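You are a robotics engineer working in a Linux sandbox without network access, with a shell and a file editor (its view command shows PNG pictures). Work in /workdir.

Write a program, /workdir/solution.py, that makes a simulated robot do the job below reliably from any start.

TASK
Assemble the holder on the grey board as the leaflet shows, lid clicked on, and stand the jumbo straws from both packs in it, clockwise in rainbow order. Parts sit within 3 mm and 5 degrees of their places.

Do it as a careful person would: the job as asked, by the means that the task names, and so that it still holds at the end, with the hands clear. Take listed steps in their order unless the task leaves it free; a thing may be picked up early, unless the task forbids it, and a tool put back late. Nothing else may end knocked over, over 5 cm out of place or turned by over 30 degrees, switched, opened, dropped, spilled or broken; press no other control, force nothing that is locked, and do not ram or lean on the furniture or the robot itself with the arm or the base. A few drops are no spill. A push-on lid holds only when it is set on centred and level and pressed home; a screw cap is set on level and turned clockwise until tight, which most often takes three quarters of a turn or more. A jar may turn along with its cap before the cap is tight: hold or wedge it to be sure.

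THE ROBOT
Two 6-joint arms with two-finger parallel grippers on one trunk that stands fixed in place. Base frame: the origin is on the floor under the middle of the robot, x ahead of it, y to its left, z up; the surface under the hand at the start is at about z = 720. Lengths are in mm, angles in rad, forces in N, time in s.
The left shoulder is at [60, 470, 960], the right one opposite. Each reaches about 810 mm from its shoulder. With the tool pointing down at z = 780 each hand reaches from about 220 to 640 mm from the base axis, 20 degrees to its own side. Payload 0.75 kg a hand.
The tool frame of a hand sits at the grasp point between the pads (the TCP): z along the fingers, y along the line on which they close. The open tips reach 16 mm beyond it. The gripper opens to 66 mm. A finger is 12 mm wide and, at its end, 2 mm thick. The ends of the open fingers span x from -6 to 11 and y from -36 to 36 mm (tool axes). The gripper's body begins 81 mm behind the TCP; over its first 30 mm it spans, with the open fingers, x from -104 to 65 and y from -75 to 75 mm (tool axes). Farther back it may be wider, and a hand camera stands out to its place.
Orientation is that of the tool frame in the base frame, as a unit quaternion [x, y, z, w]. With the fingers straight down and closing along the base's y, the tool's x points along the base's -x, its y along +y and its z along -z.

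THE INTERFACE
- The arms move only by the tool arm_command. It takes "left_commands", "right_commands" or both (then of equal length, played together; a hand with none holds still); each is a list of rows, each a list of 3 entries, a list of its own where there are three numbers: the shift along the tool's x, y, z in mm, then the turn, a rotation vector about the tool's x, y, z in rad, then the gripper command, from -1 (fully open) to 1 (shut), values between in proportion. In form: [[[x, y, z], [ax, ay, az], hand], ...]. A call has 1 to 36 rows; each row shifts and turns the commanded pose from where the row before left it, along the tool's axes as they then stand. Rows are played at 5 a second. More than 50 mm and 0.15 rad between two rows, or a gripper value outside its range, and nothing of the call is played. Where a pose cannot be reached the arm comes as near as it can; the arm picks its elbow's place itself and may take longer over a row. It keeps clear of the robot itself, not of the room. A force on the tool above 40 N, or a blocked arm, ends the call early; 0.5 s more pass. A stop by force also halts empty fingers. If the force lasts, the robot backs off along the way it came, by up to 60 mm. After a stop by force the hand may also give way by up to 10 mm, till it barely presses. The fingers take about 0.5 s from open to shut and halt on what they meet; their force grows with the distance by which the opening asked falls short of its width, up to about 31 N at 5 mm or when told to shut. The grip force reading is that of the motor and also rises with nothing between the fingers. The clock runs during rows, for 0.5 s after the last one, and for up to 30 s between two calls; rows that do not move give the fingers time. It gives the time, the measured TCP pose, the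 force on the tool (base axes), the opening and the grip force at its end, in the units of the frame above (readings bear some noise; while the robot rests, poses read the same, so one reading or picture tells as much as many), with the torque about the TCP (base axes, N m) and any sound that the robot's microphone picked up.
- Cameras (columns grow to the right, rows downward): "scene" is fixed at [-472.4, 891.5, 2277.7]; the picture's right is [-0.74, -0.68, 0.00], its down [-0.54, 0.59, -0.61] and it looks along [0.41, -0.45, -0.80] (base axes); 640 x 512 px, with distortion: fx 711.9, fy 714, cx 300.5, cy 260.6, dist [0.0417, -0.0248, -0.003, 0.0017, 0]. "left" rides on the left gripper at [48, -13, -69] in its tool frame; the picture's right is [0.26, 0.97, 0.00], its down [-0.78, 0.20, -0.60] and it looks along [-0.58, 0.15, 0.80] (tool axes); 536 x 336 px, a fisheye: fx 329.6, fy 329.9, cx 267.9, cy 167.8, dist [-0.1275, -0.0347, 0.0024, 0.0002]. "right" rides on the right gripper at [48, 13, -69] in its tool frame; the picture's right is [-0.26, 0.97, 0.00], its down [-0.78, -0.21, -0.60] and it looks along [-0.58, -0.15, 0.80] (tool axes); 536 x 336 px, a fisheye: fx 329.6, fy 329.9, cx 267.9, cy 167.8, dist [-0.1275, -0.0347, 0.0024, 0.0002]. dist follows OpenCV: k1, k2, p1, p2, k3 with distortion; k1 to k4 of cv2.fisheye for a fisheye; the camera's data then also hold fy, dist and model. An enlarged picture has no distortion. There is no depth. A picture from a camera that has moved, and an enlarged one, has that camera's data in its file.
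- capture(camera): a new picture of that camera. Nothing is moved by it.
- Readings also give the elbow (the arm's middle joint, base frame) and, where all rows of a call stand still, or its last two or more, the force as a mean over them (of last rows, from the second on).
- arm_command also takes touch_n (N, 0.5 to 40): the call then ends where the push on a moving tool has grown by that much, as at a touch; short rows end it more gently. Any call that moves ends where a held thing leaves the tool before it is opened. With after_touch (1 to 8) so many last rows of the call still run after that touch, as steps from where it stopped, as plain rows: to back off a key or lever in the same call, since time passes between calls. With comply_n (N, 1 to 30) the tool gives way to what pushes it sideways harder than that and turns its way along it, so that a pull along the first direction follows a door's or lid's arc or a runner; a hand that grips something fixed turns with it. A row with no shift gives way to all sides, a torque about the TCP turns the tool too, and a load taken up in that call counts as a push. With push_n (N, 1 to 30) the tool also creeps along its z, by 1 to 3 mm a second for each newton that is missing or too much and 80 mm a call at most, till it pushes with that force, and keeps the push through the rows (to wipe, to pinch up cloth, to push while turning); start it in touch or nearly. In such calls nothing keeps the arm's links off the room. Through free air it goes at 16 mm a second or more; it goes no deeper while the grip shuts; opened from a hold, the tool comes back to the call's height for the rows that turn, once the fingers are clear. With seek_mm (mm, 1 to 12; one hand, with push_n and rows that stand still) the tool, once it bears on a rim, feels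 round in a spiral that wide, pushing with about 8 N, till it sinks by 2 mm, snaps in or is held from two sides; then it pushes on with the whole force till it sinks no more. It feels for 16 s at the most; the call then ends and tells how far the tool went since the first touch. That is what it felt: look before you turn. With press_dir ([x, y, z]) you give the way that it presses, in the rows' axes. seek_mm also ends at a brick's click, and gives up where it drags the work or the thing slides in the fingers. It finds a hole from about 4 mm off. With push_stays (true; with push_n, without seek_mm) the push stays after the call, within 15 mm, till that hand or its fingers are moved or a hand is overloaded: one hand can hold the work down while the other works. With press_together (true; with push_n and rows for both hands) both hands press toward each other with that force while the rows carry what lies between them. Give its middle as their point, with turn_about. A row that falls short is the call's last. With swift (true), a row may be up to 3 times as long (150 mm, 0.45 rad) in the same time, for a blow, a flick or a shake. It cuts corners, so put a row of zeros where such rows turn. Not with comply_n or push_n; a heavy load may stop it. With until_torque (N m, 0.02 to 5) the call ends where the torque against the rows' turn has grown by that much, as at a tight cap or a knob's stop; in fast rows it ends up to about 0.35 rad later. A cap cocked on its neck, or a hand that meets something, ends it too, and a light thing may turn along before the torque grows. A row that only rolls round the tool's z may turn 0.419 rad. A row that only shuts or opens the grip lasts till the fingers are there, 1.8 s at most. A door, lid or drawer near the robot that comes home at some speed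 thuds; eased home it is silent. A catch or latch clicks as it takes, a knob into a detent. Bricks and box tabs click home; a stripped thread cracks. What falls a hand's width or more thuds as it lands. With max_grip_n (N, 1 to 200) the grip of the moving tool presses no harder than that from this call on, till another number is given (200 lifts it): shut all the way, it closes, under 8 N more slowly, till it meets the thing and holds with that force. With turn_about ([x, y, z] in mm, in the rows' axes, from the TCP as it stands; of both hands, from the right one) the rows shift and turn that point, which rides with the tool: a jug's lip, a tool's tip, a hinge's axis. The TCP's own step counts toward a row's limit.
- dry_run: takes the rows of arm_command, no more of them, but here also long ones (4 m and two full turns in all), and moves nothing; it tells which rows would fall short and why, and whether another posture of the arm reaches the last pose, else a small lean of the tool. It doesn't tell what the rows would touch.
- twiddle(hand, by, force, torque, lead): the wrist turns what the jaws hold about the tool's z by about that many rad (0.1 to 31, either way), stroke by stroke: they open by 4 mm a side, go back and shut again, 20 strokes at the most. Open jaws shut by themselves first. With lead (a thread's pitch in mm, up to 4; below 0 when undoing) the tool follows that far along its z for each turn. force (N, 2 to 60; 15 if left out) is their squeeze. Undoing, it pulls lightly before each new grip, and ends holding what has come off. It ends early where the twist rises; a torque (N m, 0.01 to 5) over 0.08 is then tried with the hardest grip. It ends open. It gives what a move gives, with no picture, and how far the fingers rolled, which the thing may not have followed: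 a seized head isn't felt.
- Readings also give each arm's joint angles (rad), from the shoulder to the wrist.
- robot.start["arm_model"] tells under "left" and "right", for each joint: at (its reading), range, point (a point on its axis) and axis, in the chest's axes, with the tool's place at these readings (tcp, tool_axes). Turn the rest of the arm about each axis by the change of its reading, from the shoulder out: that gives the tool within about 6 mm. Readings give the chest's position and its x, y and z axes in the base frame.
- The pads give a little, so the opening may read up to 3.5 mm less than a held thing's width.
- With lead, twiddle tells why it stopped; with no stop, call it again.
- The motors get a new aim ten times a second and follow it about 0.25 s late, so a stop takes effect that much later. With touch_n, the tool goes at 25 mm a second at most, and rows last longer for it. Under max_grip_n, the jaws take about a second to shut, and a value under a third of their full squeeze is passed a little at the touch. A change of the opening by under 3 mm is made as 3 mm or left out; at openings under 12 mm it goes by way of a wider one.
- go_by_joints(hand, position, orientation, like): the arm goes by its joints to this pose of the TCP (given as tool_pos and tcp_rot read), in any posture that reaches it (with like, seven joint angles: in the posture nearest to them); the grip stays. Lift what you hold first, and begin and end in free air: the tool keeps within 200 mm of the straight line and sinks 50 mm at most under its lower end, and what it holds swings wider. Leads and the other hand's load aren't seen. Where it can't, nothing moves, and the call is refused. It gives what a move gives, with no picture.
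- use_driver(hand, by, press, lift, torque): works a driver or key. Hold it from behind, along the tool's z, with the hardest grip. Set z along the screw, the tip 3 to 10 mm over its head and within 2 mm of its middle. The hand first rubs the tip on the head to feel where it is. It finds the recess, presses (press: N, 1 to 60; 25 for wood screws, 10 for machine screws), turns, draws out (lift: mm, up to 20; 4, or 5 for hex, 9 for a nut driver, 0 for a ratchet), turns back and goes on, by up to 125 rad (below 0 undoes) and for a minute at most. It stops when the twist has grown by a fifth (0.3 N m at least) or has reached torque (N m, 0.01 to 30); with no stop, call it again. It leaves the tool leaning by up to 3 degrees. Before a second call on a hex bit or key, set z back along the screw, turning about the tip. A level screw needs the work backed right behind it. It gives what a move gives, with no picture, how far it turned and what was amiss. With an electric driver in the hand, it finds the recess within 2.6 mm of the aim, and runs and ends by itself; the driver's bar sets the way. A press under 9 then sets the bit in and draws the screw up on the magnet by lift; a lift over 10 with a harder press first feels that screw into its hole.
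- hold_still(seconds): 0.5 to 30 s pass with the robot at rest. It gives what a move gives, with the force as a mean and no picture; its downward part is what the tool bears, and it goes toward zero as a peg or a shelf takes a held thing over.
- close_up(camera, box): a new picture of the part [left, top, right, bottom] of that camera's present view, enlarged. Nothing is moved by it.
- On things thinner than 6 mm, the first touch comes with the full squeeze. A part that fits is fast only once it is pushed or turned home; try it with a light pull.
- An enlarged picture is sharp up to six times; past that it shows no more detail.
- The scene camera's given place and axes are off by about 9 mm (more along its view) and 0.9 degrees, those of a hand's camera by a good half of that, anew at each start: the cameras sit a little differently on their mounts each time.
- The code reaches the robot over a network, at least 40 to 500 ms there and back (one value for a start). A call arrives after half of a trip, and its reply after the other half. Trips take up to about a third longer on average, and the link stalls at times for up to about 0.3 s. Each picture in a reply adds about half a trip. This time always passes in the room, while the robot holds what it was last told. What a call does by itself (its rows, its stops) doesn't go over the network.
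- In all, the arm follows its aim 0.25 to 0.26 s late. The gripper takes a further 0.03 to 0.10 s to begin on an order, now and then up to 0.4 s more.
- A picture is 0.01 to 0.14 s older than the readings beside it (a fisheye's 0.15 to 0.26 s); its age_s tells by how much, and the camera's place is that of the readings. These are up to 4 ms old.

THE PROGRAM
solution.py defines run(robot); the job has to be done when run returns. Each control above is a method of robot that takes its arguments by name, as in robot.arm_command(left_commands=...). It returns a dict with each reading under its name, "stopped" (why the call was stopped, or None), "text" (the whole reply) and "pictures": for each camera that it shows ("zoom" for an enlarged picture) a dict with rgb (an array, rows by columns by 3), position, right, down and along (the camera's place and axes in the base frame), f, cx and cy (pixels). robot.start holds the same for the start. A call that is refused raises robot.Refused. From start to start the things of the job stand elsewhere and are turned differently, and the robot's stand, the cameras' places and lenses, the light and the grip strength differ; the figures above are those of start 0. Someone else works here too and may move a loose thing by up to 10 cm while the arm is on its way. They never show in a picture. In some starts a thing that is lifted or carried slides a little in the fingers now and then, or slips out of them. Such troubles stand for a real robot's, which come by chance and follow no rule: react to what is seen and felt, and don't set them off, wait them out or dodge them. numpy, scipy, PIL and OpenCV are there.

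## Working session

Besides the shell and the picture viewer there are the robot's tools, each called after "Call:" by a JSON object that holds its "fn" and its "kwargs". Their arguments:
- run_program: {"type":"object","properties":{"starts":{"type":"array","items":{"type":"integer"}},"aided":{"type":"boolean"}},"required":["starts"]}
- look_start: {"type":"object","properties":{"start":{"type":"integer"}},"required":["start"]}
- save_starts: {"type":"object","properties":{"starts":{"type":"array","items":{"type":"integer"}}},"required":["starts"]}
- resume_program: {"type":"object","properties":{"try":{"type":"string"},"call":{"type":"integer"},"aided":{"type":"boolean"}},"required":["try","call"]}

Start 0 reads:
time: 0.0
left_tool_pos: [426.5, 295.9, 1020.6]
left_tcp_rot: [0.001, 1.0, 0.003, -0.007]
left_contact_force: [0.2, 0.0, 0.5]
left_torque: [-0.02, 0.04, 0.03]
left_opening: 65.9
left_finger_force: 0.0
left_joint angles: [0.443, 0.173, 0.0, 1.482, 0.002, 1.504, 0.44]
left_elbow: [159.8, 423.0, 1244.9]
right_tool_pos: [339.7, -92.4, 1020.1]
right_tcp_rot: [-0.003, 1.0, -0.006, -0.004]
right_contact_force: [-1.3, 0.3, -0.3]
right_torque: [0.01, -0.02, 0.01]
right_opening: 65.9
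right_finger_force: 0.1
right_joint angles: [0.934, 0.407, 0.0, 1.136, 0.0, 1.614, 0.927]
right_elbow: [163.1, -330.9, 1212.0]
chest position: [-0.0, 0.0, 959.8]
chest axes: [[1.0, -0.0002, 0.0], [0.0002, 1.0, 0.0], [0.0, 0.0, 1.0]]
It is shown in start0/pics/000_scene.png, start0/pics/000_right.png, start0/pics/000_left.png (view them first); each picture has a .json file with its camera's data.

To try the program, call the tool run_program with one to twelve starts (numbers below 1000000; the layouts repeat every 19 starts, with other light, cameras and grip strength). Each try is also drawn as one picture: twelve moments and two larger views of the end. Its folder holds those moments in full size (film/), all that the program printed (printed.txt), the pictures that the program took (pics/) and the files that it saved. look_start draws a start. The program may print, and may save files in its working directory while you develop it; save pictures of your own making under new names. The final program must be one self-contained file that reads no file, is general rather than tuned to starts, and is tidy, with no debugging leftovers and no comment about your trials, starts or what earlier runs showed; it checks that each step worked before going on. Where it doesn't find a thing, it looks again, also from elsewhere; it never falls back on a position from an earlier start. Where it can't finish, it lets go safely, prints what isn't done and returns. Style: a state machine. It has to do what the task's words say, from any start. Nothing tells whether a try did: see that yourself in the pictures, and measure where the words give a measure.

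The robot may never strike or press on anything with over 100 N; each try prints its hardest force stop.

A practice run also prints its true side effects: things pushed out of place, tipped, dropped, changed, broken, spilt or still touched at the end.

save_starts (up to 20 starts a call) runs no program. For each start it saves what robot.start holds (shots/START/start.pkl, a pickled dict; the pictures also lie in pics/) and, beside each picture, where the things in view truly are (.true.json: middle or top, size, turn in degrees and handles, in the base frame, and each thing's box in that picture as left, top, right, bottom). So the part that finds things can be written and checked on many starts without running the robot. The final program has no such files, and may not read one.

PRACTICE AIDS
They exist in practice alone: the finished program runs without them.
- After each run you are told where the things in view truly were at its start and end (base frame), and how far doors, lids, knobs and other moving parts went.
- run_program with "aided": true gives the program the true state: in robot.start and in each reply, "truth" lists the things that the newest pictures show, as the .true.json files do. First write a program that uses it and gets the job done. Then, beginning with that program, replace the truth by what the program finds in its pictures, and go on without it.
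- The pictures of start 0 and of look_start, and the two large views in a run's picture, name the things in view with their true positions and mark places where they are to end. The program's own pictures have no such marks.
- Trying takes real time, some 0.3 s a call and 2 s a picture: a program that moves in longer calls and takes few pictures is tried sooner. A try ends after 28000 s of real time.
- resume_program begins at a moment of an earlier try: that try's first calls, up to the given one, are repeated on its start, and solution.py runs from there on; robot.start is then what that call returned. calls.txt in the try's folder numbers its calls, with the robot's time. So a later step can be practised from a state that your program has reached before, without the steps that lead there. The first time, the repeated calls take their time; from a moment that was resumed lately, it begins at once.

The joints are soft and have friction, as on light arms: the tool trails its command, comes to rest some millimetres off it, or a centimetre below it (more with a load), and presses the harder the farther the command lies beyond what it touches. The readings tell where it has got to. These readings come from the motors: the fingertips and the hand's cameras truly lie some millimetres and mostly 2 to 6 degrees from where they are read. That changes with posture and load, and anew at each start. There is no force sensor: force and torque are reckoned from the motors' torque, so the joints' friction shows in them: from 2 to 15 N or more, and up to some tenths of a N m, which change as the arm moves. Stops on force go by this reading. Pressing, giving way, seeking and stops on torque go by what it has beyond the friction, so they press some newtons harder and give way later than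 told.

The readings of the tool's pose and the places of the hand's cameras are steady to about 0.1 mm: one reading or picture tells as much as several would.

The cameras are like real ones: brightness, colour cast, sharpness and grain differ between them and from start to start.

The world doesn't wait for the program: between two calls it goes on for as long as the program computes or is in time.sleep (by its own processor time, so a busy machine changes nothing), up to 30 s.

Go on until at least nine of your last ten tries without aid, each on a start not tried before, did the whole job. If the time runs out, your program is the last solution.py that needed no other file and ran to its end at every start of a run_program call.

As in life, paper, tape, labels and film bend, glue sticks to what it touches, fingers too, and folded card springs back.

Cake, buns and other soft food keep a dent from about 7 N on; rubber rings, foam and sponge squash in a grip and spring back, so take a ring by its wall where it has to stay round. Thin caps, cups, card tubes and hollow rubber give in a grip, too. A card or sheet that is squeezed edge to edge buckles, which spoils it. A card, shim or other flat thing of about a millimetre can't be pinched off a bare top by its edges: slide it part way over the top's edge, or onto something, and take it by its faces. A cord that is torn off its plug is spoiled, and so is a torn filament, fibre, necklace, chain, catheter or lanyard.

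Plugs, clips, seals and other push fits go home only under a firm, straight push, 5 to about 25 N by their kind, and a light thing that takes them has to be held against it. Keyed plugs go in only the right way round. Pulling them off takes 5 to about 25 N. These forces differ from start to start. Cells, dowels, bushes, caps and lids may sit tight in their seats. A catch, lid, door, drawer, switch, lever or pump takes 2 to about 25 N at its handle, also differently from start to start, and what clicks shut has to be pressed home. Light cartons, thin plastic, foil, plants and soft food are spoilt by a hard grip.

```bash
cd /workdir; ls -laR . | head -60; nproc; free -g; python3 -c "import cv2, numpy, scipy; print(cv2.__version__, numpy.__version__, scipy.__version__)"; python3 --version
```

```text
.:
total 16
drwxr-xr-x  4 agent agent 4096 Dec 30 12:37 .
drwxr-xr-x 22 root  root  4096 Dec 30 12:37 ..
drwxr-xr-x  2 agent agent 4096 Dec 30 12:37 pics
drwxr-xr-x  3 agent agent 4096 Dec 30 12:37 start0

./pics:
total 8
drwxr-xr-x 2 agent agent 4096 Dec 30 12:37 .
drwxr-xr-x 4 agent agent 4096 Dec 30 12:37 ..

./start0:
total 12
drwxr-xr-x 3 agent agent 4096 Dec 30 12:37 .
drwxr-xr-x 4 agent agent 4096 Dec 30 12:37 ..
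drwxr-xr-x 2 agent agent 4096 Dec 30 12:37 pics

./start0/pics:
total 952
drwxr-xr-x 2 agent agent   4096 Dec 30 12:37 .
drwxr-xr-x 3 agent agent   4096 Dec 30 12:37 ..
-rw-r--r-- 1 agent agent    270 Jan  1  1970 000_left.json
-rw-r--r-- 1 agent agent 266695 Jan  1  1970 000_left.png
-rw-r--r-- 1 agent agent    273 Jan  1  1970 000_right.json
-rw-r--r-- 1 agent agent 266614 Jan  1  1970 000_right.png
-rw-r--r-- 1 agent agent    275 Jan  1  1970 000_scene.json
-rw-r--r-- 1 agent agent 410764 Jan  1  1970 000_scene.png
2
               total        used        free      shared  buff/cache   available
Mem:               3           0           3           0           0           3
Swap:              0           0           0
4.12.0 2.3.5 1.16.1
Python 3.13.15
```

View /workdir/start0/pics/000_scene.png

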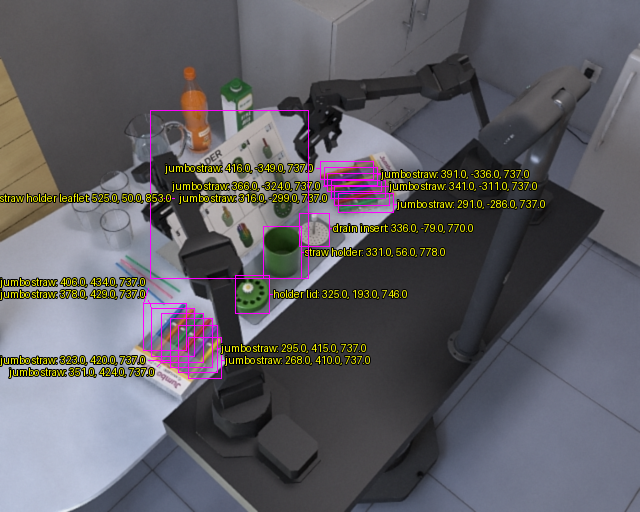

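View /workdir/start0/pics/000_right.png

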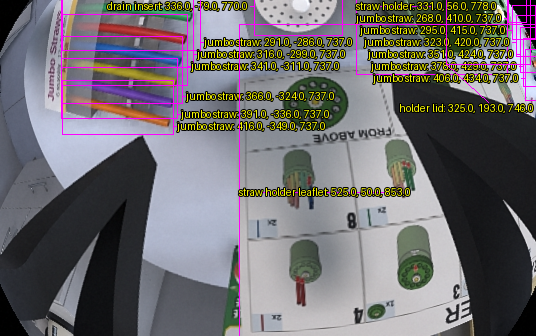

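View /workdir/start0/pics/000_left.png

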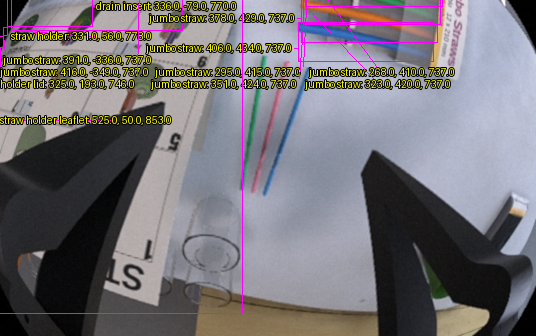

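Call:
{"fn": "save_starts", "kwargs": {"starts": [0,1,2,3,4,5,6,7,8,9,10,11,12,13,14,15,16,17,18]}}

```text
shots/0: start.pkl, pics/000_scene.true.json, pics/000_right.true.json, pics/000_left.true.json
shots/1: start.pkl, pics/000_scene.true.json, pics/000_right.true.json, pics/000_left.true.json
shots/2: start.pkl, pics/000_scene.true.json, pics/000_right.true.json, pics/000_left.true.json
shots/3: start.pkl, pics/000_scene.true.json, pics/000_right.true.json, pics/000_left.true.json
shots/4: start.pkl, pics/000_scene.true.json, pics/000_right.true.json, pics/000_left.true.json
shots/5: start.pkl, pics/000_scene.true.json, pics/000_right.true.json, pics/000_left.true.json
shots/6: start.pkl, pics/000_scene.true.json, pics/000_right.true.json, pics/000_left.true.json
shots/7: start.pkl, pics/000_scene.true.json, pics/000_right.true.json, pics/000_left.true.json
shots/8: start.pkl, pics/000_scene.true.json, pics/000_right.true.json, pics/000_left.true.json
shots/9: start.pkl, pics/000_scene.true.json, pics/000_right.true.json, pics/000_left.true.json
shots/10: start.pkl, pics/000_scene.true.json, pics/000_right.true.json, pics/000_left.true.json
shots/11: start.pkl, pics/000_scene.true.json, pics/000_right.true.json, pics/000_left.true.json
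shots/12: start.pkl, pics/000_scene.true.json, pics/000_right.true.json, pics/000_left.true.json
shots/13: start.pkl, pics/000_scene.true.json, pics/000_right.true.json, pics/000_left.true.json
shots/14: start.pkl, pics/000_scene.true.json, pics/000_right.true.json, pics/000_left.true.json
shots/15: start.pkl, pics/000_scene.true.json, pics/000_right.true.json, pics/000_left.true.json
shots/16: start.pkl, pics/000_scene.true.json, pics/000_right.true.json, pics/000_left.true.json
shots/17: start.pkl, pics/000_scene.true.json, pics/000_right.true.json, pics/000_left.true.json
shots/18: start.pkl, pics/000_scene.true.json, pics/000_right.true.json, pics/000_left.true.json
```

```bash
cd /workdir; cat start0/pics/*.json; ls -R shots | head -40
```

```text
{"position": [379.6, 282.8, 1090.1], "right": [-0.2543, 0.967, 0.01], "down": [0.7847, 0.2003, 0.5866], "along": [0.5653, 0.1571, -0.8098], "f": 329.6, "cx": 267.9, "cy": 167.8, "fy": 329.9, "dist": [-0.1275, -0.0347, 0.0024, 0.0002], "model": "fisheye", "age_s": 0.173}{"position": [292.2, -78.5, 1090.2], "right": [0.2503, 0.968, -0.0143], "down": [0.7824, -0.1936, 0.592], "along": [0.5702, -0.1593, -0.8059], "f": 329.6, "cx": 267.9, "cy": 167.8, "fy": 329.9, "dist": [-0.1275, -0.0347, 0.0024, 0.0002], "model": "fisheye", "age_s": 0.211}{"position": [-472.4, 891.5, 2277.7], "right": [-0.7376, -0.6753, 0.0], "down": [-0.5369, 0.5864, -0.6065], "along": [0.4096, -0.4474, -0.7951], "f": 711.9, "cx": 300.5, "cy": 260.6, "fy": 714.0, "dist": [0.0417, -0.0248, -0.003, 0.0017, 0], "model": "radial", "age_s": 0.04}shots:
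0
1
10
11
12
13
14
15
16
17
18
2
3
4
5
6
7
8
9

shots/0:
pics
start.pkl

shots/0/pics:
000_left.json
000_left.png
000_left.true.json
000_right.json
000_right.png
000_right.true.json
000_scene.json
000_scene.png
000_scene.true.json

shots/1:
pics
start.pkl
```

```bash
cd /workdir; cat shots/0/pics/000_scene.true.json; echo; python3 -c "
import pickle
s=pickle.load(open('shots/0/start.pkl','rb'))
for k,v in s.items():
    if k=='pictures':
        for c,p in v.items(): print(c,{a:(b if a!='rgb' else b.shape) for a,b in p.items()})
    else: print(k,repr(v))
"
```

```text
{"time_s": 0.0, "things": [{"name": "straw holder", "centre": [331.0, 56.0, 778.0], "size": [100.0, 100.0, 105.0], "yaw": -88.0, "tilt": 0, "foot_top_z": [726.0, 831.0], "box": [263, 226, 301, 278]}, {"name": "drain insert", "centre": [336.0, -79.0, 770.0], "size": [85.0, 85.0, 88.0], "yaw": -88.0, "tilt": 0, "foot_top_z": [726.0, 814.0], "box": [299, 213, 329, 246]}, {"name": "jumbo straw", "centre": [268.0, 410.0, 737.0], "size": [12.0, 12.0, 210.0], "yaw": 100.0, "tilt": 90, "foot_top_z": [731.0, 743.0], "box": [188, 337, 221, 378]}, {"name": "jumbo straw", "centre": [295.0, 415.0, 737.0], "size": [12.0, 12.0, 210.0], "yaw": 100.0, "tilt": 90, "foot_top_z": [731.0, 743.0], "box": [178, 325, 217, 372]}, {"name": "jumbo straw", "centre": [323.0, 420.0, 737.0], "size": [12.0, 12.0, 210.0], "yaw": 100.0, "tilt": 90, "foot_top_z": [731.0, 743.0], "box": [170, 318, 212, 367]}, {"name": "jumbo straw", "centre": [351.0, 424.0, 737.0], "size": [12.0, 12.0, 210.0], "yaw": 100.0, "tilt": 90, "foot_top_z": [731.0, 743.0], "box": [161, 313, 203, 362]}, {"name": "jumbo straw", "centre": [378.0, 429.0, 737.0], "size": [12.0, 12.0, 210.0], "yaw": 100.0, "tilt": 90, "foot_top_z": [731.0, 743.0], "box": [151, 308, 194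, 356]}, {"name": "jumbo straw", "centre": [406.0, 434.0, 737.0], "size": [12.0, 12.0, 210.0], "yaw": 100.0, "tilt": 90, "foot_top_z": [731.0, 743.0], "box": [143, 303, 186, 350]}, {"name": "jumbo straw", "centre": [291.0, -286.0, 737.0], "size": [12.0, 12.0, 210.0], "yaw": -117.0, "tilt": 90, "foot_top_z": [731.0, 743.0], "box": [338, 193, 393, 212]}, {"name": "jumbo straw", "centre": [316.0, -299.0, 737.0], "size": [12.0, 12.0, 210.0], "yaw": -117.0, "tilt": 90, "foot_top_z": [731.0, 743.0], "box": [334, 186, 389, 205]}, {"name": "jumbo straw", "centre": [341.0, -311.0, 737.0], "size": [12.0, 12.0, 210.0], "yaw": -117.0, "tilt": 90, "foot_top_z": [731.0, 743.0], "box": [331, 180, 385, 198]}, {"name": "jumbo straw", "centre": [366.0, -324.0, 737.0], "size": [12.0, 12.0, 210.0], "yaw": -117.0, "tilt": 90, "foot_top_z": [731.0, 743.0], "box": [327, 173, 381, 191]}, {"name": "jumbo straw", "centre": [391.0, -336.0, 737.0], "size": [12.0, 12.0, 210.0], "yaw": -117.0, "tilt": 90, "foot_top_z": [731.0, 743.0], "box": [324, 167, 377, 185]}, {"name": "jumbo straw", "centre": [416.0, -349.0, 737.0], "size": [12.0, 12.0, 210.0], "yaw": -117.0, "tilt": 90, "foot_top_z": [731.0, 743.0], "box": [320, 161, 373, 179]}, {"name": "holder lid", "centre": [325.0, 193.0, 746.0], "size": [107.0, 107.0, 40.0], "yaw": -88.0, "tilt": 0, "foot_top_z": [726.0, 766.0], "box": [235, 275, 269, 313]}, {"name": "straw holder leaflet", "centre": [525.0, 50.0, 853.0], "size": [420.0, 193.0, 265.0], "yaw": -90.0, "tilt": 0, "foot_top_z": [720.0, 985.0], "box": [150, 110, 308, 278]}]}
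stopped None
text 'time: 0.0\nleft_tool_pos: [426.5, 295.9, 1020.6]\nleft_tcp_rot: [0.001, 1.0, 0.003, -0.007]\nleft_contact_force: [0.2, 0.0, 0.5]\nleft_torque: [-0.02, 0.04, 0.03]\nleft_opening: 65.9\nleft_finger_force: 0.0\nleft_joint angles: [0.443, 0.173, 0.0, 1.482, 0.002, 1.504, 0.44]\nleft_elbow: [159.8, 423.0, 1244.9]\nright_tool_pos: [339.7, -92.4, 1020.1]\nright_tcp_rot: [-0.003, 1.0, -0.006, -0.004]\nright_contact_force: [-1.3, 0.3, -0.3]\nright_torque: [0.01, -0.02, 0.01]\nright_opening: 65.9\nright_finger_force: 0.1\nright_joint angles: [0.934, 0.407, 0.0, 1.136, 0.0, 1.614, 0.927]\nright_elbow: [163.1, -330.9, 1212.0]\nchest position: [-0.0, 0.0, 959.8]\nchest axes: [[1.0, -0.0002, 0.0], [0.0002, 1.0, 0.0], [0.0, 0.0, 1.0]]'
time 0.0
left_tool_pos [426.5, 295.9, 1020.6]
left_tcp_rot [0.001, 1.0, 0.003, -0.007]
left_contact_force [0.2, 0.0, 0.5]
left_torque [-0.02, 0.04, 0.03]
left_opening 65.9
left_finger_force 0.0
left_joint angles [0.443, 0.173, 0.0, 1.482, 0.002, 1.504, 0.44]
left_elbow [159.8, 423.0, 1244.9]
right_tool_pos [339.7, -92.4, 1020.1]
right_tcp_rot [-0.003, 1.0, -0.006, -0.004]
right_contact_force [-1.3, 0.3, -0.3]
right_torque [0.01, -0.02, 0.01]
right_opening 65.9
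right_finger_force 0.1
right_joint angles [0.934, 0.407, 0.0, 1.136, 0.0, 1.614, 0.927]
right_elbow [163.1, -330.9, 1212.0]
chest position [-0.0, 0.0, 959.8]
chest axes [[1.0, -0.0002, 0.0], [0.0002, 1.0, 0.0], [0.0, 0.0, 1.0]]
scene {'position': array([-472.4,  891.5, 2277.7]), 'right': array([-0.7376, -0.6753,  0.    ]), 'down': array([-0.5369,  0.5864, -0.6065]), 'along': array([ 0.4096, -0.4474, -0.7951]), 'f': 711.9, 'cx': 300.5, 'cy': 260.6, 'fy': 714.0, 'dist': array([ 0.0417, -0.0248, -0.003 ,  0.0017,  0.    ]), 'model': 'radial', 'age_s': 0.04, 'rgb': (512, 640, 3)}
right {'position': array([ 292.2,  -78.5, 1090.2]), 'right': array([ 0.2503,  0.968 , -0.0143]), 'down': array([ 0.7824, -0.1936,  0.592 ]), 'along': array([ 0.5702, -0.1593, -0.8059]), 'f': 329.6, 'cx': 267.9, 'cy': 167.8, 'fy': 329.9, 'dist': array([-0.1275, -0.0347,  0.0024,  0.0002]), 'model': 'fisheye', 'age_s': 0.211, 'rgb': (336, 536, 3)}
left {'position': array([ 379.6,  282.8, 1090.1]), 'right': array([-0.2543,  0.967 ,  0.01  ]), 'down': array([0.7847, 0.2003, 0.5866]), 'along': array([ 0.5653,  0.1571, -0.8098]), 'f': 329.6, 'cx': 267.9, 'cy': 167.8, 'fy': 329.9, 'dist': array([-0.1275, -0.0347,  0.0024,  0.0002]), 'model': 'fisheye', 'age_s': 0.173, 'rgb': (336, 536, 3)}
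arm_model {'left': {'at': [0.44296, 0.17226, 0.0, 1.48196, 0.00105, 1.50378, 0.44], 'range': [[-3.05433, 3.05433], [-1.81514, 1.22173], [0.0, 0.0], [0.03491, 3.10669], [-3.05433, 3.05433], [-1.8326, 2.19911], [-3.05433, 3.05433]], 'point': [[60.0, 470.0, -48.0], [60.0, 470.0, 0.0], [60.0, 470.0, 0.0], [159.5, 422.8, 285.4], [339.5, 337.4, 268.7], [429.6, 294.7, 260.3], [428.0, 295.3, 155.6]], 'axis': [[0.0, 0.0, -1.0], [0.4286, 0.9035, 0.0], [0.0, 0.0, 0.0], [0.4286, 0.9035, 0.0], [-0.9004, 0.4271, 0.0834], [0.4285, 0.9035, -0.0011], [0.0153, -0.0061, 0.9999]], 'slides': [False, False, False, False, False, False, False], 'tcp': [426.6, 295.9, 60.6], 'tool_axes': [[-0.9999, 0.002, 0.0145], [0.0021, 1.0, 0.006], [-0.0145, 0.0061, -0.9999]]}, 'right': {'at': [0.93323, 0.40719, 0.0, 1.13708, 0.00052, 1.61391, 0.92729], 'range': [[-3.05433, 3.05433], [-1.81514, 1.22173], [0.0, 0.0], [0.03491, 3.10669], [-3.05433, 3.05433], [-1.8326, 2.19911], [-3.05433, 3.05433]], 'point': [[60.0, -470.0, -48.0], [60.0, -470.0, 0.0], [60.0, -470.0, 0.0], [163.3, -330.6, 251.9], [282.3, -169.9, 257.2], [341.8, -89.6, 259.8], [340.7, -91.0, 155.1]], 'axis': [[0.0, 0.0, 1.0], [-0.8035, 0.5953, 0.0], [0.0, 0.0, 0.0], [-0.8035, 0.5953, 0.0], [0.5951, 0.8032, 0.0265], [-0.8035, 0.5953, 0.0005], [-0.0103, -0.013, -0.9999]], 'slides': [False, False, False, False, False, False, False], 'tcp': [339.8, -92.2, 60.1], 'tool_axes': [[-0.9999, -0.0051, 0.0095], [-0.0052, 0.9999, -0.0129], [-0.0095, -0.013, -0.9999]]}}
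```

```bash
cd /workdir; mkdir -p v; python3 -c "
import cv2,numpy as np
for k in range(0,19,6):
    ims=[cv2.imread(f'shots/{i}/pics/000_scene.png') for i in range(k,min(k+6,19))]
    while len(ims)<6: ims.append(np.zeros_like(ims[0]))
    cv2.imwrite(f'v/sc{k}.png',np.vstack([np.hstack(ims[:3]),np.hstack(ims[3:])]))
"
```

```text
(no output)
```

View /workdir/v/sc0.png

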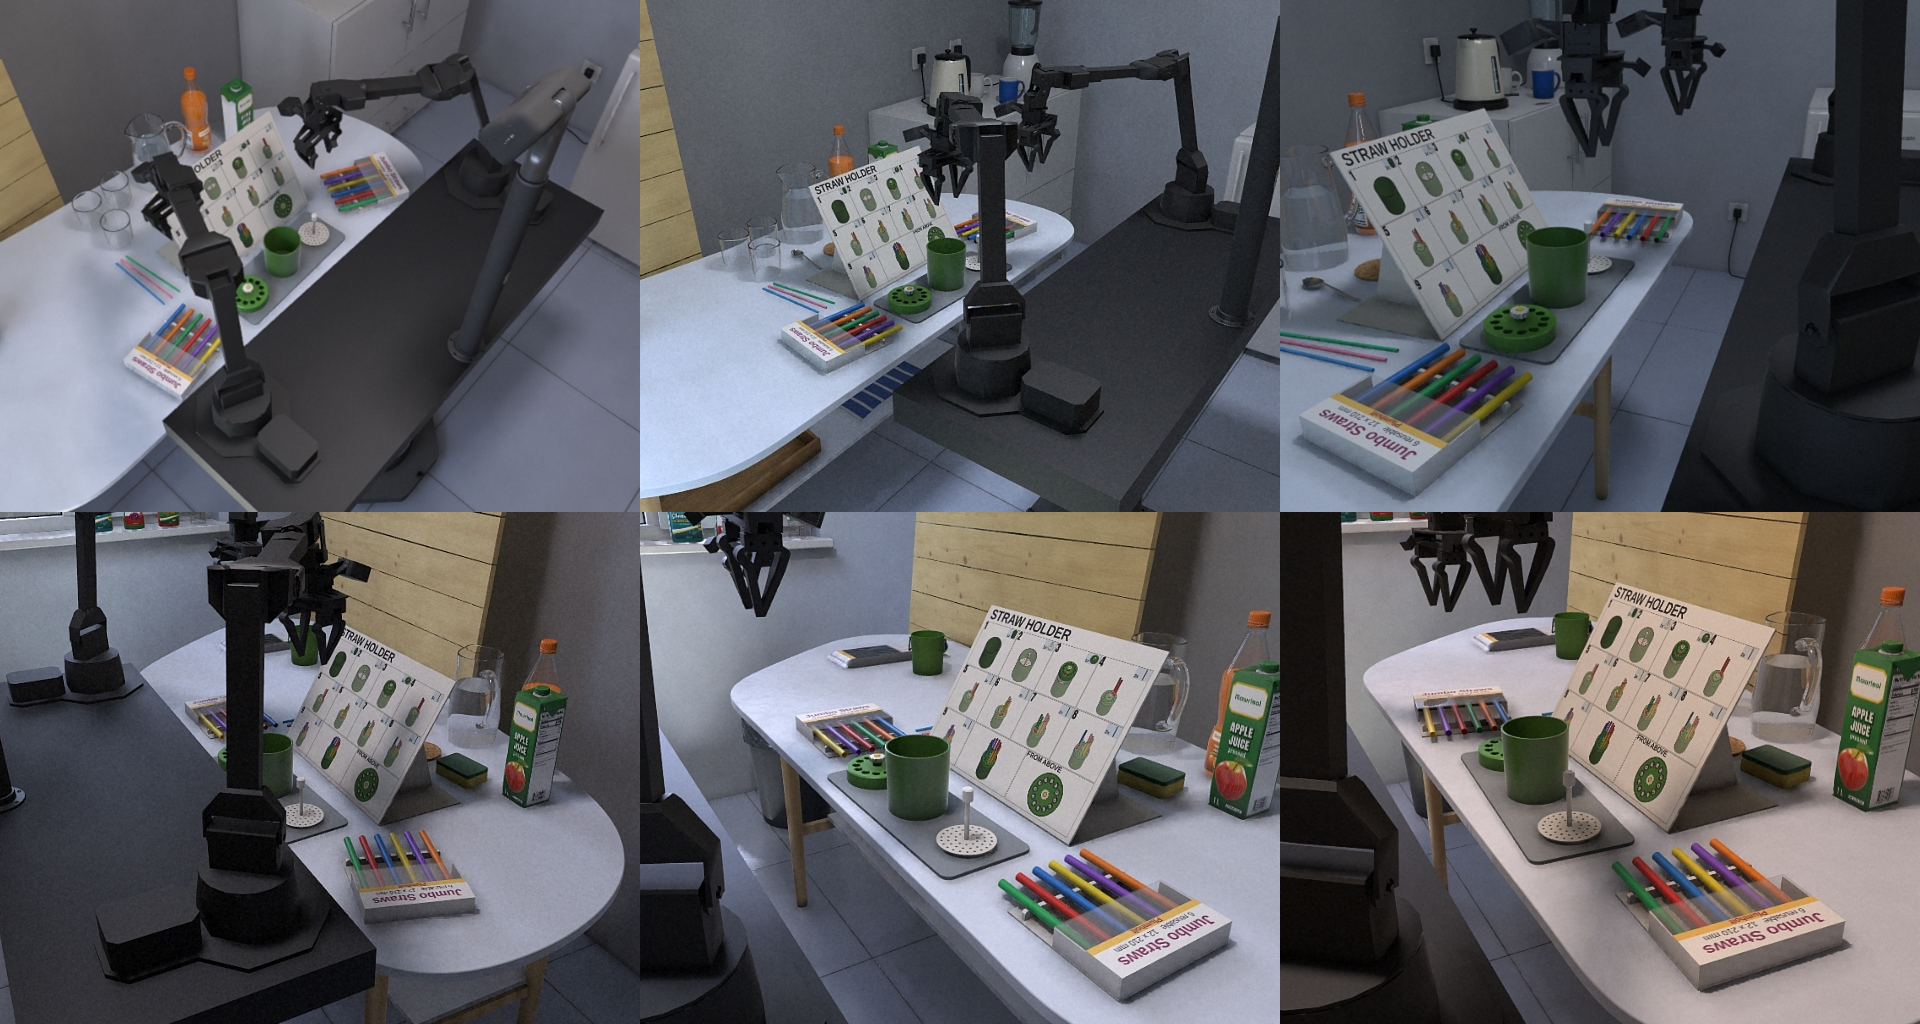

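```bash
cd /workdir; python3 -c "
import json,pickle
for i in range(19):
    t=json.load(open(f'shots/{i}/pics/000_scene.true.json'))['things']
    s=pickle.load(open(f'shots/{i}/start.pkl','rb'))
    print('==',i,s['left_tool_pos'],s['right_tool_pos'],s['scene']['position'],s['chest position'], s['arm_model']['left']['point'][1])
    st=[x for x in t if x['name']=='jumbo straw']
    for x in t:
        if x['name']!='jumbo straw': print('  ',x['name'],x['centre'],x['size'],x['yaw'],x['tilt'],x['foot_top_z'])
    print('   ',len(st),st[0]['size'],[(x['centre'],x['yaw']) for x in (st[0],st[len(st)//2-1],st[len(st)//2],st[-1])])
"
```

```text
Traceback (most recent call last):
  File "<string>", line 6, in <module>
    print('==',i,s['left_tool_pos'],s['right_tool_pos'],s['scene']['position'],s['chest position'], s['arm_model']['left']['point'][1])
                                                        ~^^^^^^^^^
KeyError: 'scene'
```

```bash
cd /workdir; python3 -c "
import json,pickle
for i in range(19):
    t=json.load(open(f'shots/{i}/pics/000_scene.true.json'))['things']
    s=pickle.load(open(f'shots/{i}/start.pkl','rb'))
    print('==',i,s['left_tool_pos'],s['right_tool_pos'],s['pictures']['scene']['position'],s['chest position'], s['arm_model']['left']['point'][1])
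    st=[x for x in t if x['name']=='jumbo straw']
    for x in t:
        if x['name']!='jumbo straw': print('  ',x['name'],x['centre'],x['size'],x['yaw'],x['tilt'],x['foot_top_z'])
    print('   ',len(st),st[0]['size'],[(x['centre'],x['yaw']) for x in (st[0],st[len(st)//2-1],st[len(st)//2],st[-1])])
"
```

```text
== 0 [426.5, 295.9, 1020.6] [339.7, -92.4, 1020.1] [-472.4  891.5 2277.7] [-0.0, 0.0, 959.8] [60.0, 470.0, 0.0]
   straw holder [331.0, 56.0, 778.0] [100.0, 100.0, 105.0] -88.0 0 [726.0, 831.0]
   drain insert [336.0, -79.0, 770.0] [85.0, 85.0, 88.0] -88.0 0 [726.0, 814.0]
   holder lid [325.0, 193.0, 746.0] [107.0, 107.0, 40.0] -88.0 0 [726.0, 766.0]
   straw holder leaflet [525.0, 50.0, 853.0] [420.0, 193.0, 265.0] -90.0 0 [720.0, 985.0]
    12 [12.0, 12.0, 210.0] [([268.0, 410.0, 737.0], 100.0), ([406.0, 434.0, 737.0], 100.0), ([291.0, -286.0, 737.0], -117.0), ([416.0, -349.0, 737.0], -117.0)]
== 1 [373.2, 186.8, 1024.7] [330.7, -122.9, 1028.7] [-509.8 1359.9 1571.6] [0.1, -0.1, 960.0] [60.0, 470.0, 0.0]
   straw holder [465.0, 61.0, 778.0] [100.0, 100.0, 105.0] -93.0 0 [726.0, 831.0]
   drain insert [458.0, -73.0, 770.0] [85.0, 85.0, 88.0] -93.0 0 [726.0, 814.0]
   holder lid [473.0, 198.0, 746.0] [107.0, 107.0, 40.0] -93.0 0 [726.0, 766.0]
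   parts board [465.0, 61.0, 723.0] [388.0, 148.0, 6.0] -93.0 0 [720.0, 726.0]
    12 [12.0, 12.0, 210.0] [([426.0, 412.0, 737.0], 80.0), ([564.0, 388.0, 737.0], 80.0), ([491.0, -272.0, 737.0], -100.0), ([629.0, -297.0, 737.0], -100.0)]
== 2 [365.7, 201.4, 1018.4] [331.9, -119.4, 1022.5] [  99.9  937.  1175.8] [0.1, 0.0, 960.0] [60.0, 470.0, 0.0]
   straw holder [479.0, 69.0, 778.0] [100.0, 100.0, 105.0] -91.0 0 [726.0, 831.0]
   drain insert [477.0, -66.0, 770.0] [85.0, 85.0, 88.0] -91.0 0 [726.0, 814.0]
   holder lid [480.0, 206.0, 746.0] [107.0, 107.0, 40.0] -91.0 0 [726.0, 766.0]
   parts board [479.0, 69.0, 723.0] [388.0, 148.0, 6.0] -91.0 0 [720.0, 726.0]
    12 [12.0, 12.0, 210.0] [([431.0, 421.0, 737.0], 79.0), ([569.0, 395.0, 737.0], 79.0), ([395.0, -322.0, 737.0], -86.0), ([535.0, -313.0, 737.0], -86.0)]
== 3 [315.1, 160.1, 1092.7] [316.9, -154.3, 1065.9] [ -202.6 -1154.3  1437.4] [-0.1, -0.0, 960.2] [60.0, 470.0, 0.0]
   straw holder [302.0, 11.0, 778.0] [100.0, 100.0, 105.0] -87.0 0 [726.0, 831.0]
   drain insert [308.0, -124.0, 770.0] [85.0, 85.0, 88.0] -87.0 0 [726.0, 814.0]
   holder lid [296.0, 147.0, 746.0] [107.0, 107.0, 40.0] -87.0 0 [726.0, 766.0]
   straw holder leaflet [525.0, 0.0, 853.0] [420.0, 193.0, 265.0] -90.0 0 [720.0, 985.0]
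    12 [12.0, 12.0, 210.0] [([294.0, 376.0, 737.0], 91.0), ([434.0, 379.0, 737.0], 91.0), ([310.0, -343.0, 737.0], -107.0), ([444.0, -385.0, 737.0], -107.0)]
== 4 [328.0, 130.7, 1031.6] [263.6, -118.6, 1076.9] [  36.5 -881.  1216.1] [0.1, -0.1, 959.9] [60.0, 470.0, 0.0]
   straw holder [500.0, -51.0, 778.0] [100.0, 100.0, 105.0] -89.0 0 [726.0, 831.0]
   drain insert [503.0, -186.0, 770.0] [85.0, 85.0, 88.0] -89.0 0 [726.0, 814.0]
   holder lid [497.0, 86.0, 746.0] [107.0, 107.0, 40.0] -89.0 0 [726.0, 766.0]
   parts board [500.0, -51.0, 723.0] [388.0, 148.0, 6.0] -89.0 0 [720.0, 726.0]
    12 [12.0, 12.0, 210.0] [([478.0, 287.0, 737.0], 89.0), ([618.0, 285.0, 737.0], 89.0), ([480.0, -411.0, 737.0], -88.0), ([620.0, -406.0, 737.0], -88.0)]
== 5 [352.5, 223.5, 989.8] [323.1, -141.9, 1058.0] [  51.7 -869.4 1188.4] [0.1, 0.1, 959.9] [60.0, 470.0, 0.0]
   straw holder [420.0, 36.0, 778.0] [100.0, 100.0, 105.0] -94.0 0 [726.0, 831.0]
   drain insert [410.0, -99.0, 770.0] [85.0, 85.0, 88.0] -94.0 0 [726.0, 814.0]
   holder lid [430.0, 172.0, 746.0] [107.0, 107.0, 40.0] -94.0 0 [726.0, 766.0]
   parts board [420.0, 36.0, 723.0] [388.0, 148.0, 6.0] -94.0 0 [720.0, 726.0]
    12 [12.0, 12.0, 210.0] [([358.0, 419.0, 737.0], 80.0), ([495.0, 394.0, 737.0], 80.0), ([409.0, -326.0, 737.0], -93.0), ([548.0, -333.0, 737.0], -93.0)]
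== 6 [270.8, 101.7, 1060.8] [322.9, -142.6, 1020.7] [ -32.9  878.2 1279.1] [0.2, -0.1, 959.9] [60.0, 470.0, 0.0]
   straw holder [315.0, 12.0, 778.0] [100.0, 100.0, 105.0] -93.0 0 [726.0, 831.0]
   drain insert [308.0, -122.0, 770.0] [85.0, 85.0, 88.0] -93.0 0 [726.0, 814.0]
   holder lid [321.0, 149.0, 746.0] [107.0, 107.0, 40.0] -93.0 0 [726.0, 766.0]
   straw holder leaflet [525.0, 0.0, 853.0] [420.0, 193.0, 265.0] -90.0 0 [720.0, 985.0]
    12 [12.0, 12.0, 210.0] [([266.0, 341.0, 737.0], 102.0), ([403.0, 370.0, 737.0], 102.0), ([321.0, -313.0, 737.0], -108.0), ([454.0, -355.0, 737.0], -108.0)]
== 7 [343.9, 76.2, 1026.8] [351.7, -224.4, 1001.0] [ -51.1   11.9 2166.4] [0.0, -0.1, 959.8] [60.0, 470.0, 0.0]
   straw holder [470.0, -40.0, 778.0] [100.0, 100.0, 105.0] -92.0 0 [726.0, 831.0]
   drain insert [465.0, -175.0, 770.0] [85.0, 85.0, 88.0] -92.0 0 [726.0, 814.0]
   holder lid [474.0, 97.0, 746.0] [107.0, 107.0, 40.0] -92.0 0 [726.0, 766.0]
   parts board [470.0, -40.0, 723.0] [388.0, 148.0, 6.0] -92.0 0 [720.0, 726.0]
    12 [12.0, 12.0, 210.0] [([425.0, 308.0, 737.0], 88.0), ([565.0, 305.0, 737.0], 88.0), ([417.0, -418.0, 737.0], -87.0), ([557.0, -412.0, 737.0], -87.0)]
== 8 [368.9, 282.4, 1030.9] [341.4, -89.6, 1041.5] [  32.7 -814.8 1178.1] [-0.0, 0.0, 959.8] [60.0, 470.0, 0.0]
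   straw holder [381.0, 96.0, 778.0] [100.0, 100.0, 105.0] -89.0 0 [726.0, 831.0]
   drain insert [382.0, -39.0, 770.0] [85.0, 85.0, 88.0] -89.0 0 [726.0, 814.0]
   holder lid [380.0, 233.0, 746.0] [107.0, 107.0, 40.0] -89.0 0 [726.0, 766.0]
   straw holder leaflet [575.0, 100.0, 853.0] [420.0, 193.0, 265.0] -90.0 0 [720.0, 985.0]
    12 [12.0, 12.0, 210.0] [([317.0, 477.0, 737.0], 84.0), ([456.0, 462.0, 737.0], 84.0), ([396.0, -272.0, 737.0], -88.0), ([536.0, -267.0, 737.0], -88.0)]
== 9 [326.4, 134.4, 1031.5] [263.6, -117.2, 1069.8] [ -92.1  183.8 1823.6] [0.1, -0.1, 960.1] [60.0, 470.0, 0.0]
   straw holder [322.0, 0.0, 778.0] [100.0, 100.0, 105.0] -92.0 0 [726.0, 831.0]
   drain insert [317.0, -135.0, 770.0] [85.0, 85.0, 88.0] -92.0 0 [726.0, 814.0]
   holder lid [327.0, 136.0, 746.0] [107.0, 107.0, 40.0] -92.0 0 [726.0, 766.0]
   straw holder leaflet [525.0, 0.0, 853.0] [420.0, 193.0, 265.0] -90.0 0 [720.0, 985.0]
    12 [12.0, 12.0, 210.0] [([280.0, 360.0, 737.0], 100.0), ([418.0, 385.0, 737.0], 100.0), ([283.0, -400.0, 737.0], -70.0), ([414.0, -351.0, 737.0], -70.0)]
== 10 [344.9, 293.9, 1095.1] [346.4, -66.0, 1032.4] [ -27.2   26.4 1847.6] [0.0, -0.0, 960.0] [60.0, 470.0, 0.0]
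   straw holder [297.0, 86.0, 778.0] [100.0, 100.0, 105.0] -89.0 0 [726.0, 831.0]
   drain insert [300.0, -49.0, 770.0] [85.0, 85.0, 88.0] -89.0 0 [726.0, 814.0]
   holder lid [295.0, 223.0, 746.0] [107.0, 107.0, 40.0] -89.0 0 [726.0, 766.0]
   straw holder leaflet [525.0, 100.0, 853.0] [420.0, 193.0, 265.0] -90.0 0 [720.0, 985.0]
    12 [12.0, 12.0, 210.0] [([284.0, 426.0, 737.0], 99.0), ([422.0, 448.0, 737.0], 99.0), ([310.0, -232.0, 737.0], -95.0), ([449.0, -246.0, 737.0], -95.0)]
== 11 [336.4, 105.6, 1040.1] [311.7, -166.4, 1069.2] [ -393.1 -1491.2  1489.3] [0.2, 0.1, 959.9] [60.0, 470.0, 0.0]
   straw holder [298.0, -16.0, 778.0] [100.0, 100.0, 105.0] -92.0 0 [726.0, 831.0]
   drain insert [292.0, -151.0, 770.0] [85.0, 85.0, 88.0] -92.0 0 [726.0, 814.0]
   holder lid [303.0, 120.0, 746.0] [107.0, 107.0, 40.0] -92.0 0 [726.0, 766.0]
   straw holder leaflet [525.0, 0.0, 853.0] [420.0, 193.0, 265.0] -90.0 0 [720.0, 985.0]
    12 [12.0, 12.0, 210.0] [([278.0, 306.0, 737.0], 109.0), ([410.0, 351.0, 737.0], 109.0), ([285.0, -355.0, 737.0], -91.0), ([425.0, -358.0, 737.0], -91.0)]
== 12 [283.1, 54.5, 1053.4] [364.6, -203.0, 1031.6] [-113.9   -9.  1505.7] [-0.1, 0.0, 960.0] [60.0, 470.0, 0.0]
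   straw holder [407.0, -59.0, 778.0] [100.0, 100.0, 105.0] -93.0 0 [726.0, 831.0]
   drain insert [400.0, -194.0, 770.0] [85.0, 85.0, 88.0] -93.0 0 [726.0, 814.0]
   holder lid [415.0, 78.0, 746.0] [107.0, 107.0, 40.0] -93.0 0 [726.0, 766.0]
   parts board [407.0, -59.0, 723.0] [388.0, 148.0, 6.0] -93.0 0 [720.0, 726.0]
    12 [12.0, 12.0, 210.0] [([371.0, 271.0, 737.0], 100.0), ([509.0, 295.0, 737.0], 100.0), ([476.0, -390.0, 737.0], -87.0), ([616.0, -382.0, 737.0], -87.0)]
== 13 [405.2, 256.0, 997.7] [336.2, -104.9, 1009.2] [  86.9  895.1 1315.9] [0.0, 0.1, 959.8] [60.0, 470.0, 0.0]
   straw holder [509.0, 66.0, 778.0] [100.0, 100.0, 105.0] -92.0 0 [726.0, 831.0]
   drain insert [505.0, -69.0, 770.0] [85.0, 85.0, 88.0] -92.0 0 [726.0, 814.0]
   holder lid [513.0, 203.0, 746.0] [107.0, 107.0, 40.0] -92.0 0 [726.0, 766.0]
   parts board [509.0, 66.0, 723.0] [388.0, 148.0, 6.0] -92.0 0 [720.0, 726.0]
    12 [12.0, 12.0, 210.0] [([448.0, 427.0, 737.0], 82.0), ([587.0, 408.0, 737.0], 82.0), ([503.0, -277.0, 737.0], -107.0), ([637.0, -317.0, 737.0], -107.0)]
== 14 [335.1, 110.5, 1045.9] [403.1, -271.1, 1011.4] [ -42.9 -880.9 1255.5] [0.0, -0.2, 960.1] [60.0, 470.0, 0.0]
   straw holder [412.0, -51.0, 778.0] [100.0, 100.0, 105.0] -89.0 0 [726.0, 831.0]
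   drain insert [414.0, -186.0, 770.0] [85.0, 85.0, 88.0] -89.0 0 [726.0, 814.0]
   holder lid [411.0, 86.0, 746.0] [107.0, 107.0, 40.0] -89.0 0 [726.0, 766.0]
   straw pack [523.0, -432.0, 735.0] [179.0, 176.0, 31.0] -84.0 0 [720.0, 751.0]
    12 [12.0, 12.0, 210.0] [([360.0, 322.0, 737.0], 92.0), ([500.0, 326.0, 737.0], 92.0), ([452.0, -420.0, 737.0], -84.0), ([591.0, -406.0, 737.0], -84.0)]
== 15 [409.2, 202.3, 992.6] [277.1, -80.4, 1073.2] [ -17.7 -752.5 1220.1] [0.1, -0.2, 960.0] [60.0, 470.0, 0.0]
   straw holder [453.0, 34.0, 778.0] [100.0, 100.0, 105.0] -88.0 0 [726.0, 831.0]
   drain insert [457.0, -101.0, 770.0] [85.0, 85.0, 88.0] -88.0 0 [726.0, 814.0]
   holder lid [449.0, 171.0, 746.0] [107.0, 107.0, 40.0] -88.0 0 [726.0, 766.0]
   parts board [453.0, 34.0, 723.0] [388.0, 148.0, 6.0] -88.0 0 [720.0, 726.0]
    12 [12.0, 12.0, 210.0] [([430.0, 413.0, 737.0], 102.0), ([567.0, 444.0, 737.0], 102.0), ([492.0, -329.0, 737.0], -73.0), ([626.0, -288.0, 737.0], -73.0)]
== 16 [337.0, 103.5, 1032.6] [361.1, -210.1, 1060.0] [-229.7 1121.  1337.2] [0.0, 0.1, 959.8] [60.0, 470.0, 0.0]
   straw holder [300.0, -66.0, 778.0] [100.0, 100.0, 105.0] -89.0 0 [726.0, 831.0]
   drain insert [302.0, -201.0, 770.0] [85.0, 85.0, 88.0] -89.0 0 [726.0, 814.0]
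   holder lid [297.0, 71.0, 746.0] [107.0, 107.0, 40.0] -89.0 0 [726.0, 766.0]
   straw holder leaflet [525.0, -50.0, 853.0] [420.0, 193.0, 265.0] -90.0 0 [720.0, 985.0]
    12 [12.0, 12.0, 210.0] [([286.0, 291.0, 737.0], 105.0), ([421.0, 328.0, 737.0], 105.0), ([262.0, -395.0, 737.0], -97.0), ([401.0, -412.0, 737.0], -97.0)]
== 17 [312.5, 164.7, 1063.1] [334.4, -111.0, 1039.7] [  56.9 -848.2 1264.1] [-0.1, -0.0, 960.0] [60.0, 470.0, 0.0]
   straw holder [464.0, 13.0, 778.0] [100.0, 100.0, 105.0] -88.0 0 [726.0, 831.0]
   drain insert [469.0, -122.0, 770.0] [85.0, 85.0, 88.0] -88.0 0 [726.0, 814.0]
   holder lid [459.0, 150.0, 746.0] [107.0, 107.0, 40.0] -88.0 0 [726.0, 766.0]
   parts board [464.0, 13.0, 723.0] [388.0, 148.0, 6.0] -88.0 0 [720.0, 726.0]
    12 [12.0, 12.0, 210.0] [([435.0, 363.0, 737.0], 101.0), ([573.0, 390.0, 737.0], 101.0), ([446.0, -350.0, 737.0], -96.0), ([585.0, -365.0, 737.0], -96.0)]
== 18 [329.5, 321.1, 1083.6] [351.5, -22.4, 992.1] [-119.9  939.9 1305. ] [0.0, -0.0, 960.0] [60.0, 470.0, 0.0]
   straw holder [316.0, 90.0, 778.0] [100.0, 100.0, 105.0] -88.0 0 [726.0, 831.0]
   drain insert [321.0, -45.0, 770.0] [85.0, 85.0, 88.0] -88.0 0 [726.0, 814.0]
   holder lid [311.0, 227.0, 746.0] [107.0, 107.0, 40.0] -88.0 0 [726.0, 766.0]
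   straw holder leaflet [525.0, 100.0, 853.0] [420.0, 193.0, 265.0] -90.0 0 [720.0, 985.0]
    12 [12.0, 12.0, 210.0] [([245.0, 479.0, 737.0], 90.0), ([385.0, 480.0, 737.0], 90.0), ([340.0, -248.0, 737.0], -85.0), ([479.0, -236.0, 737.0], -85.0)]
```

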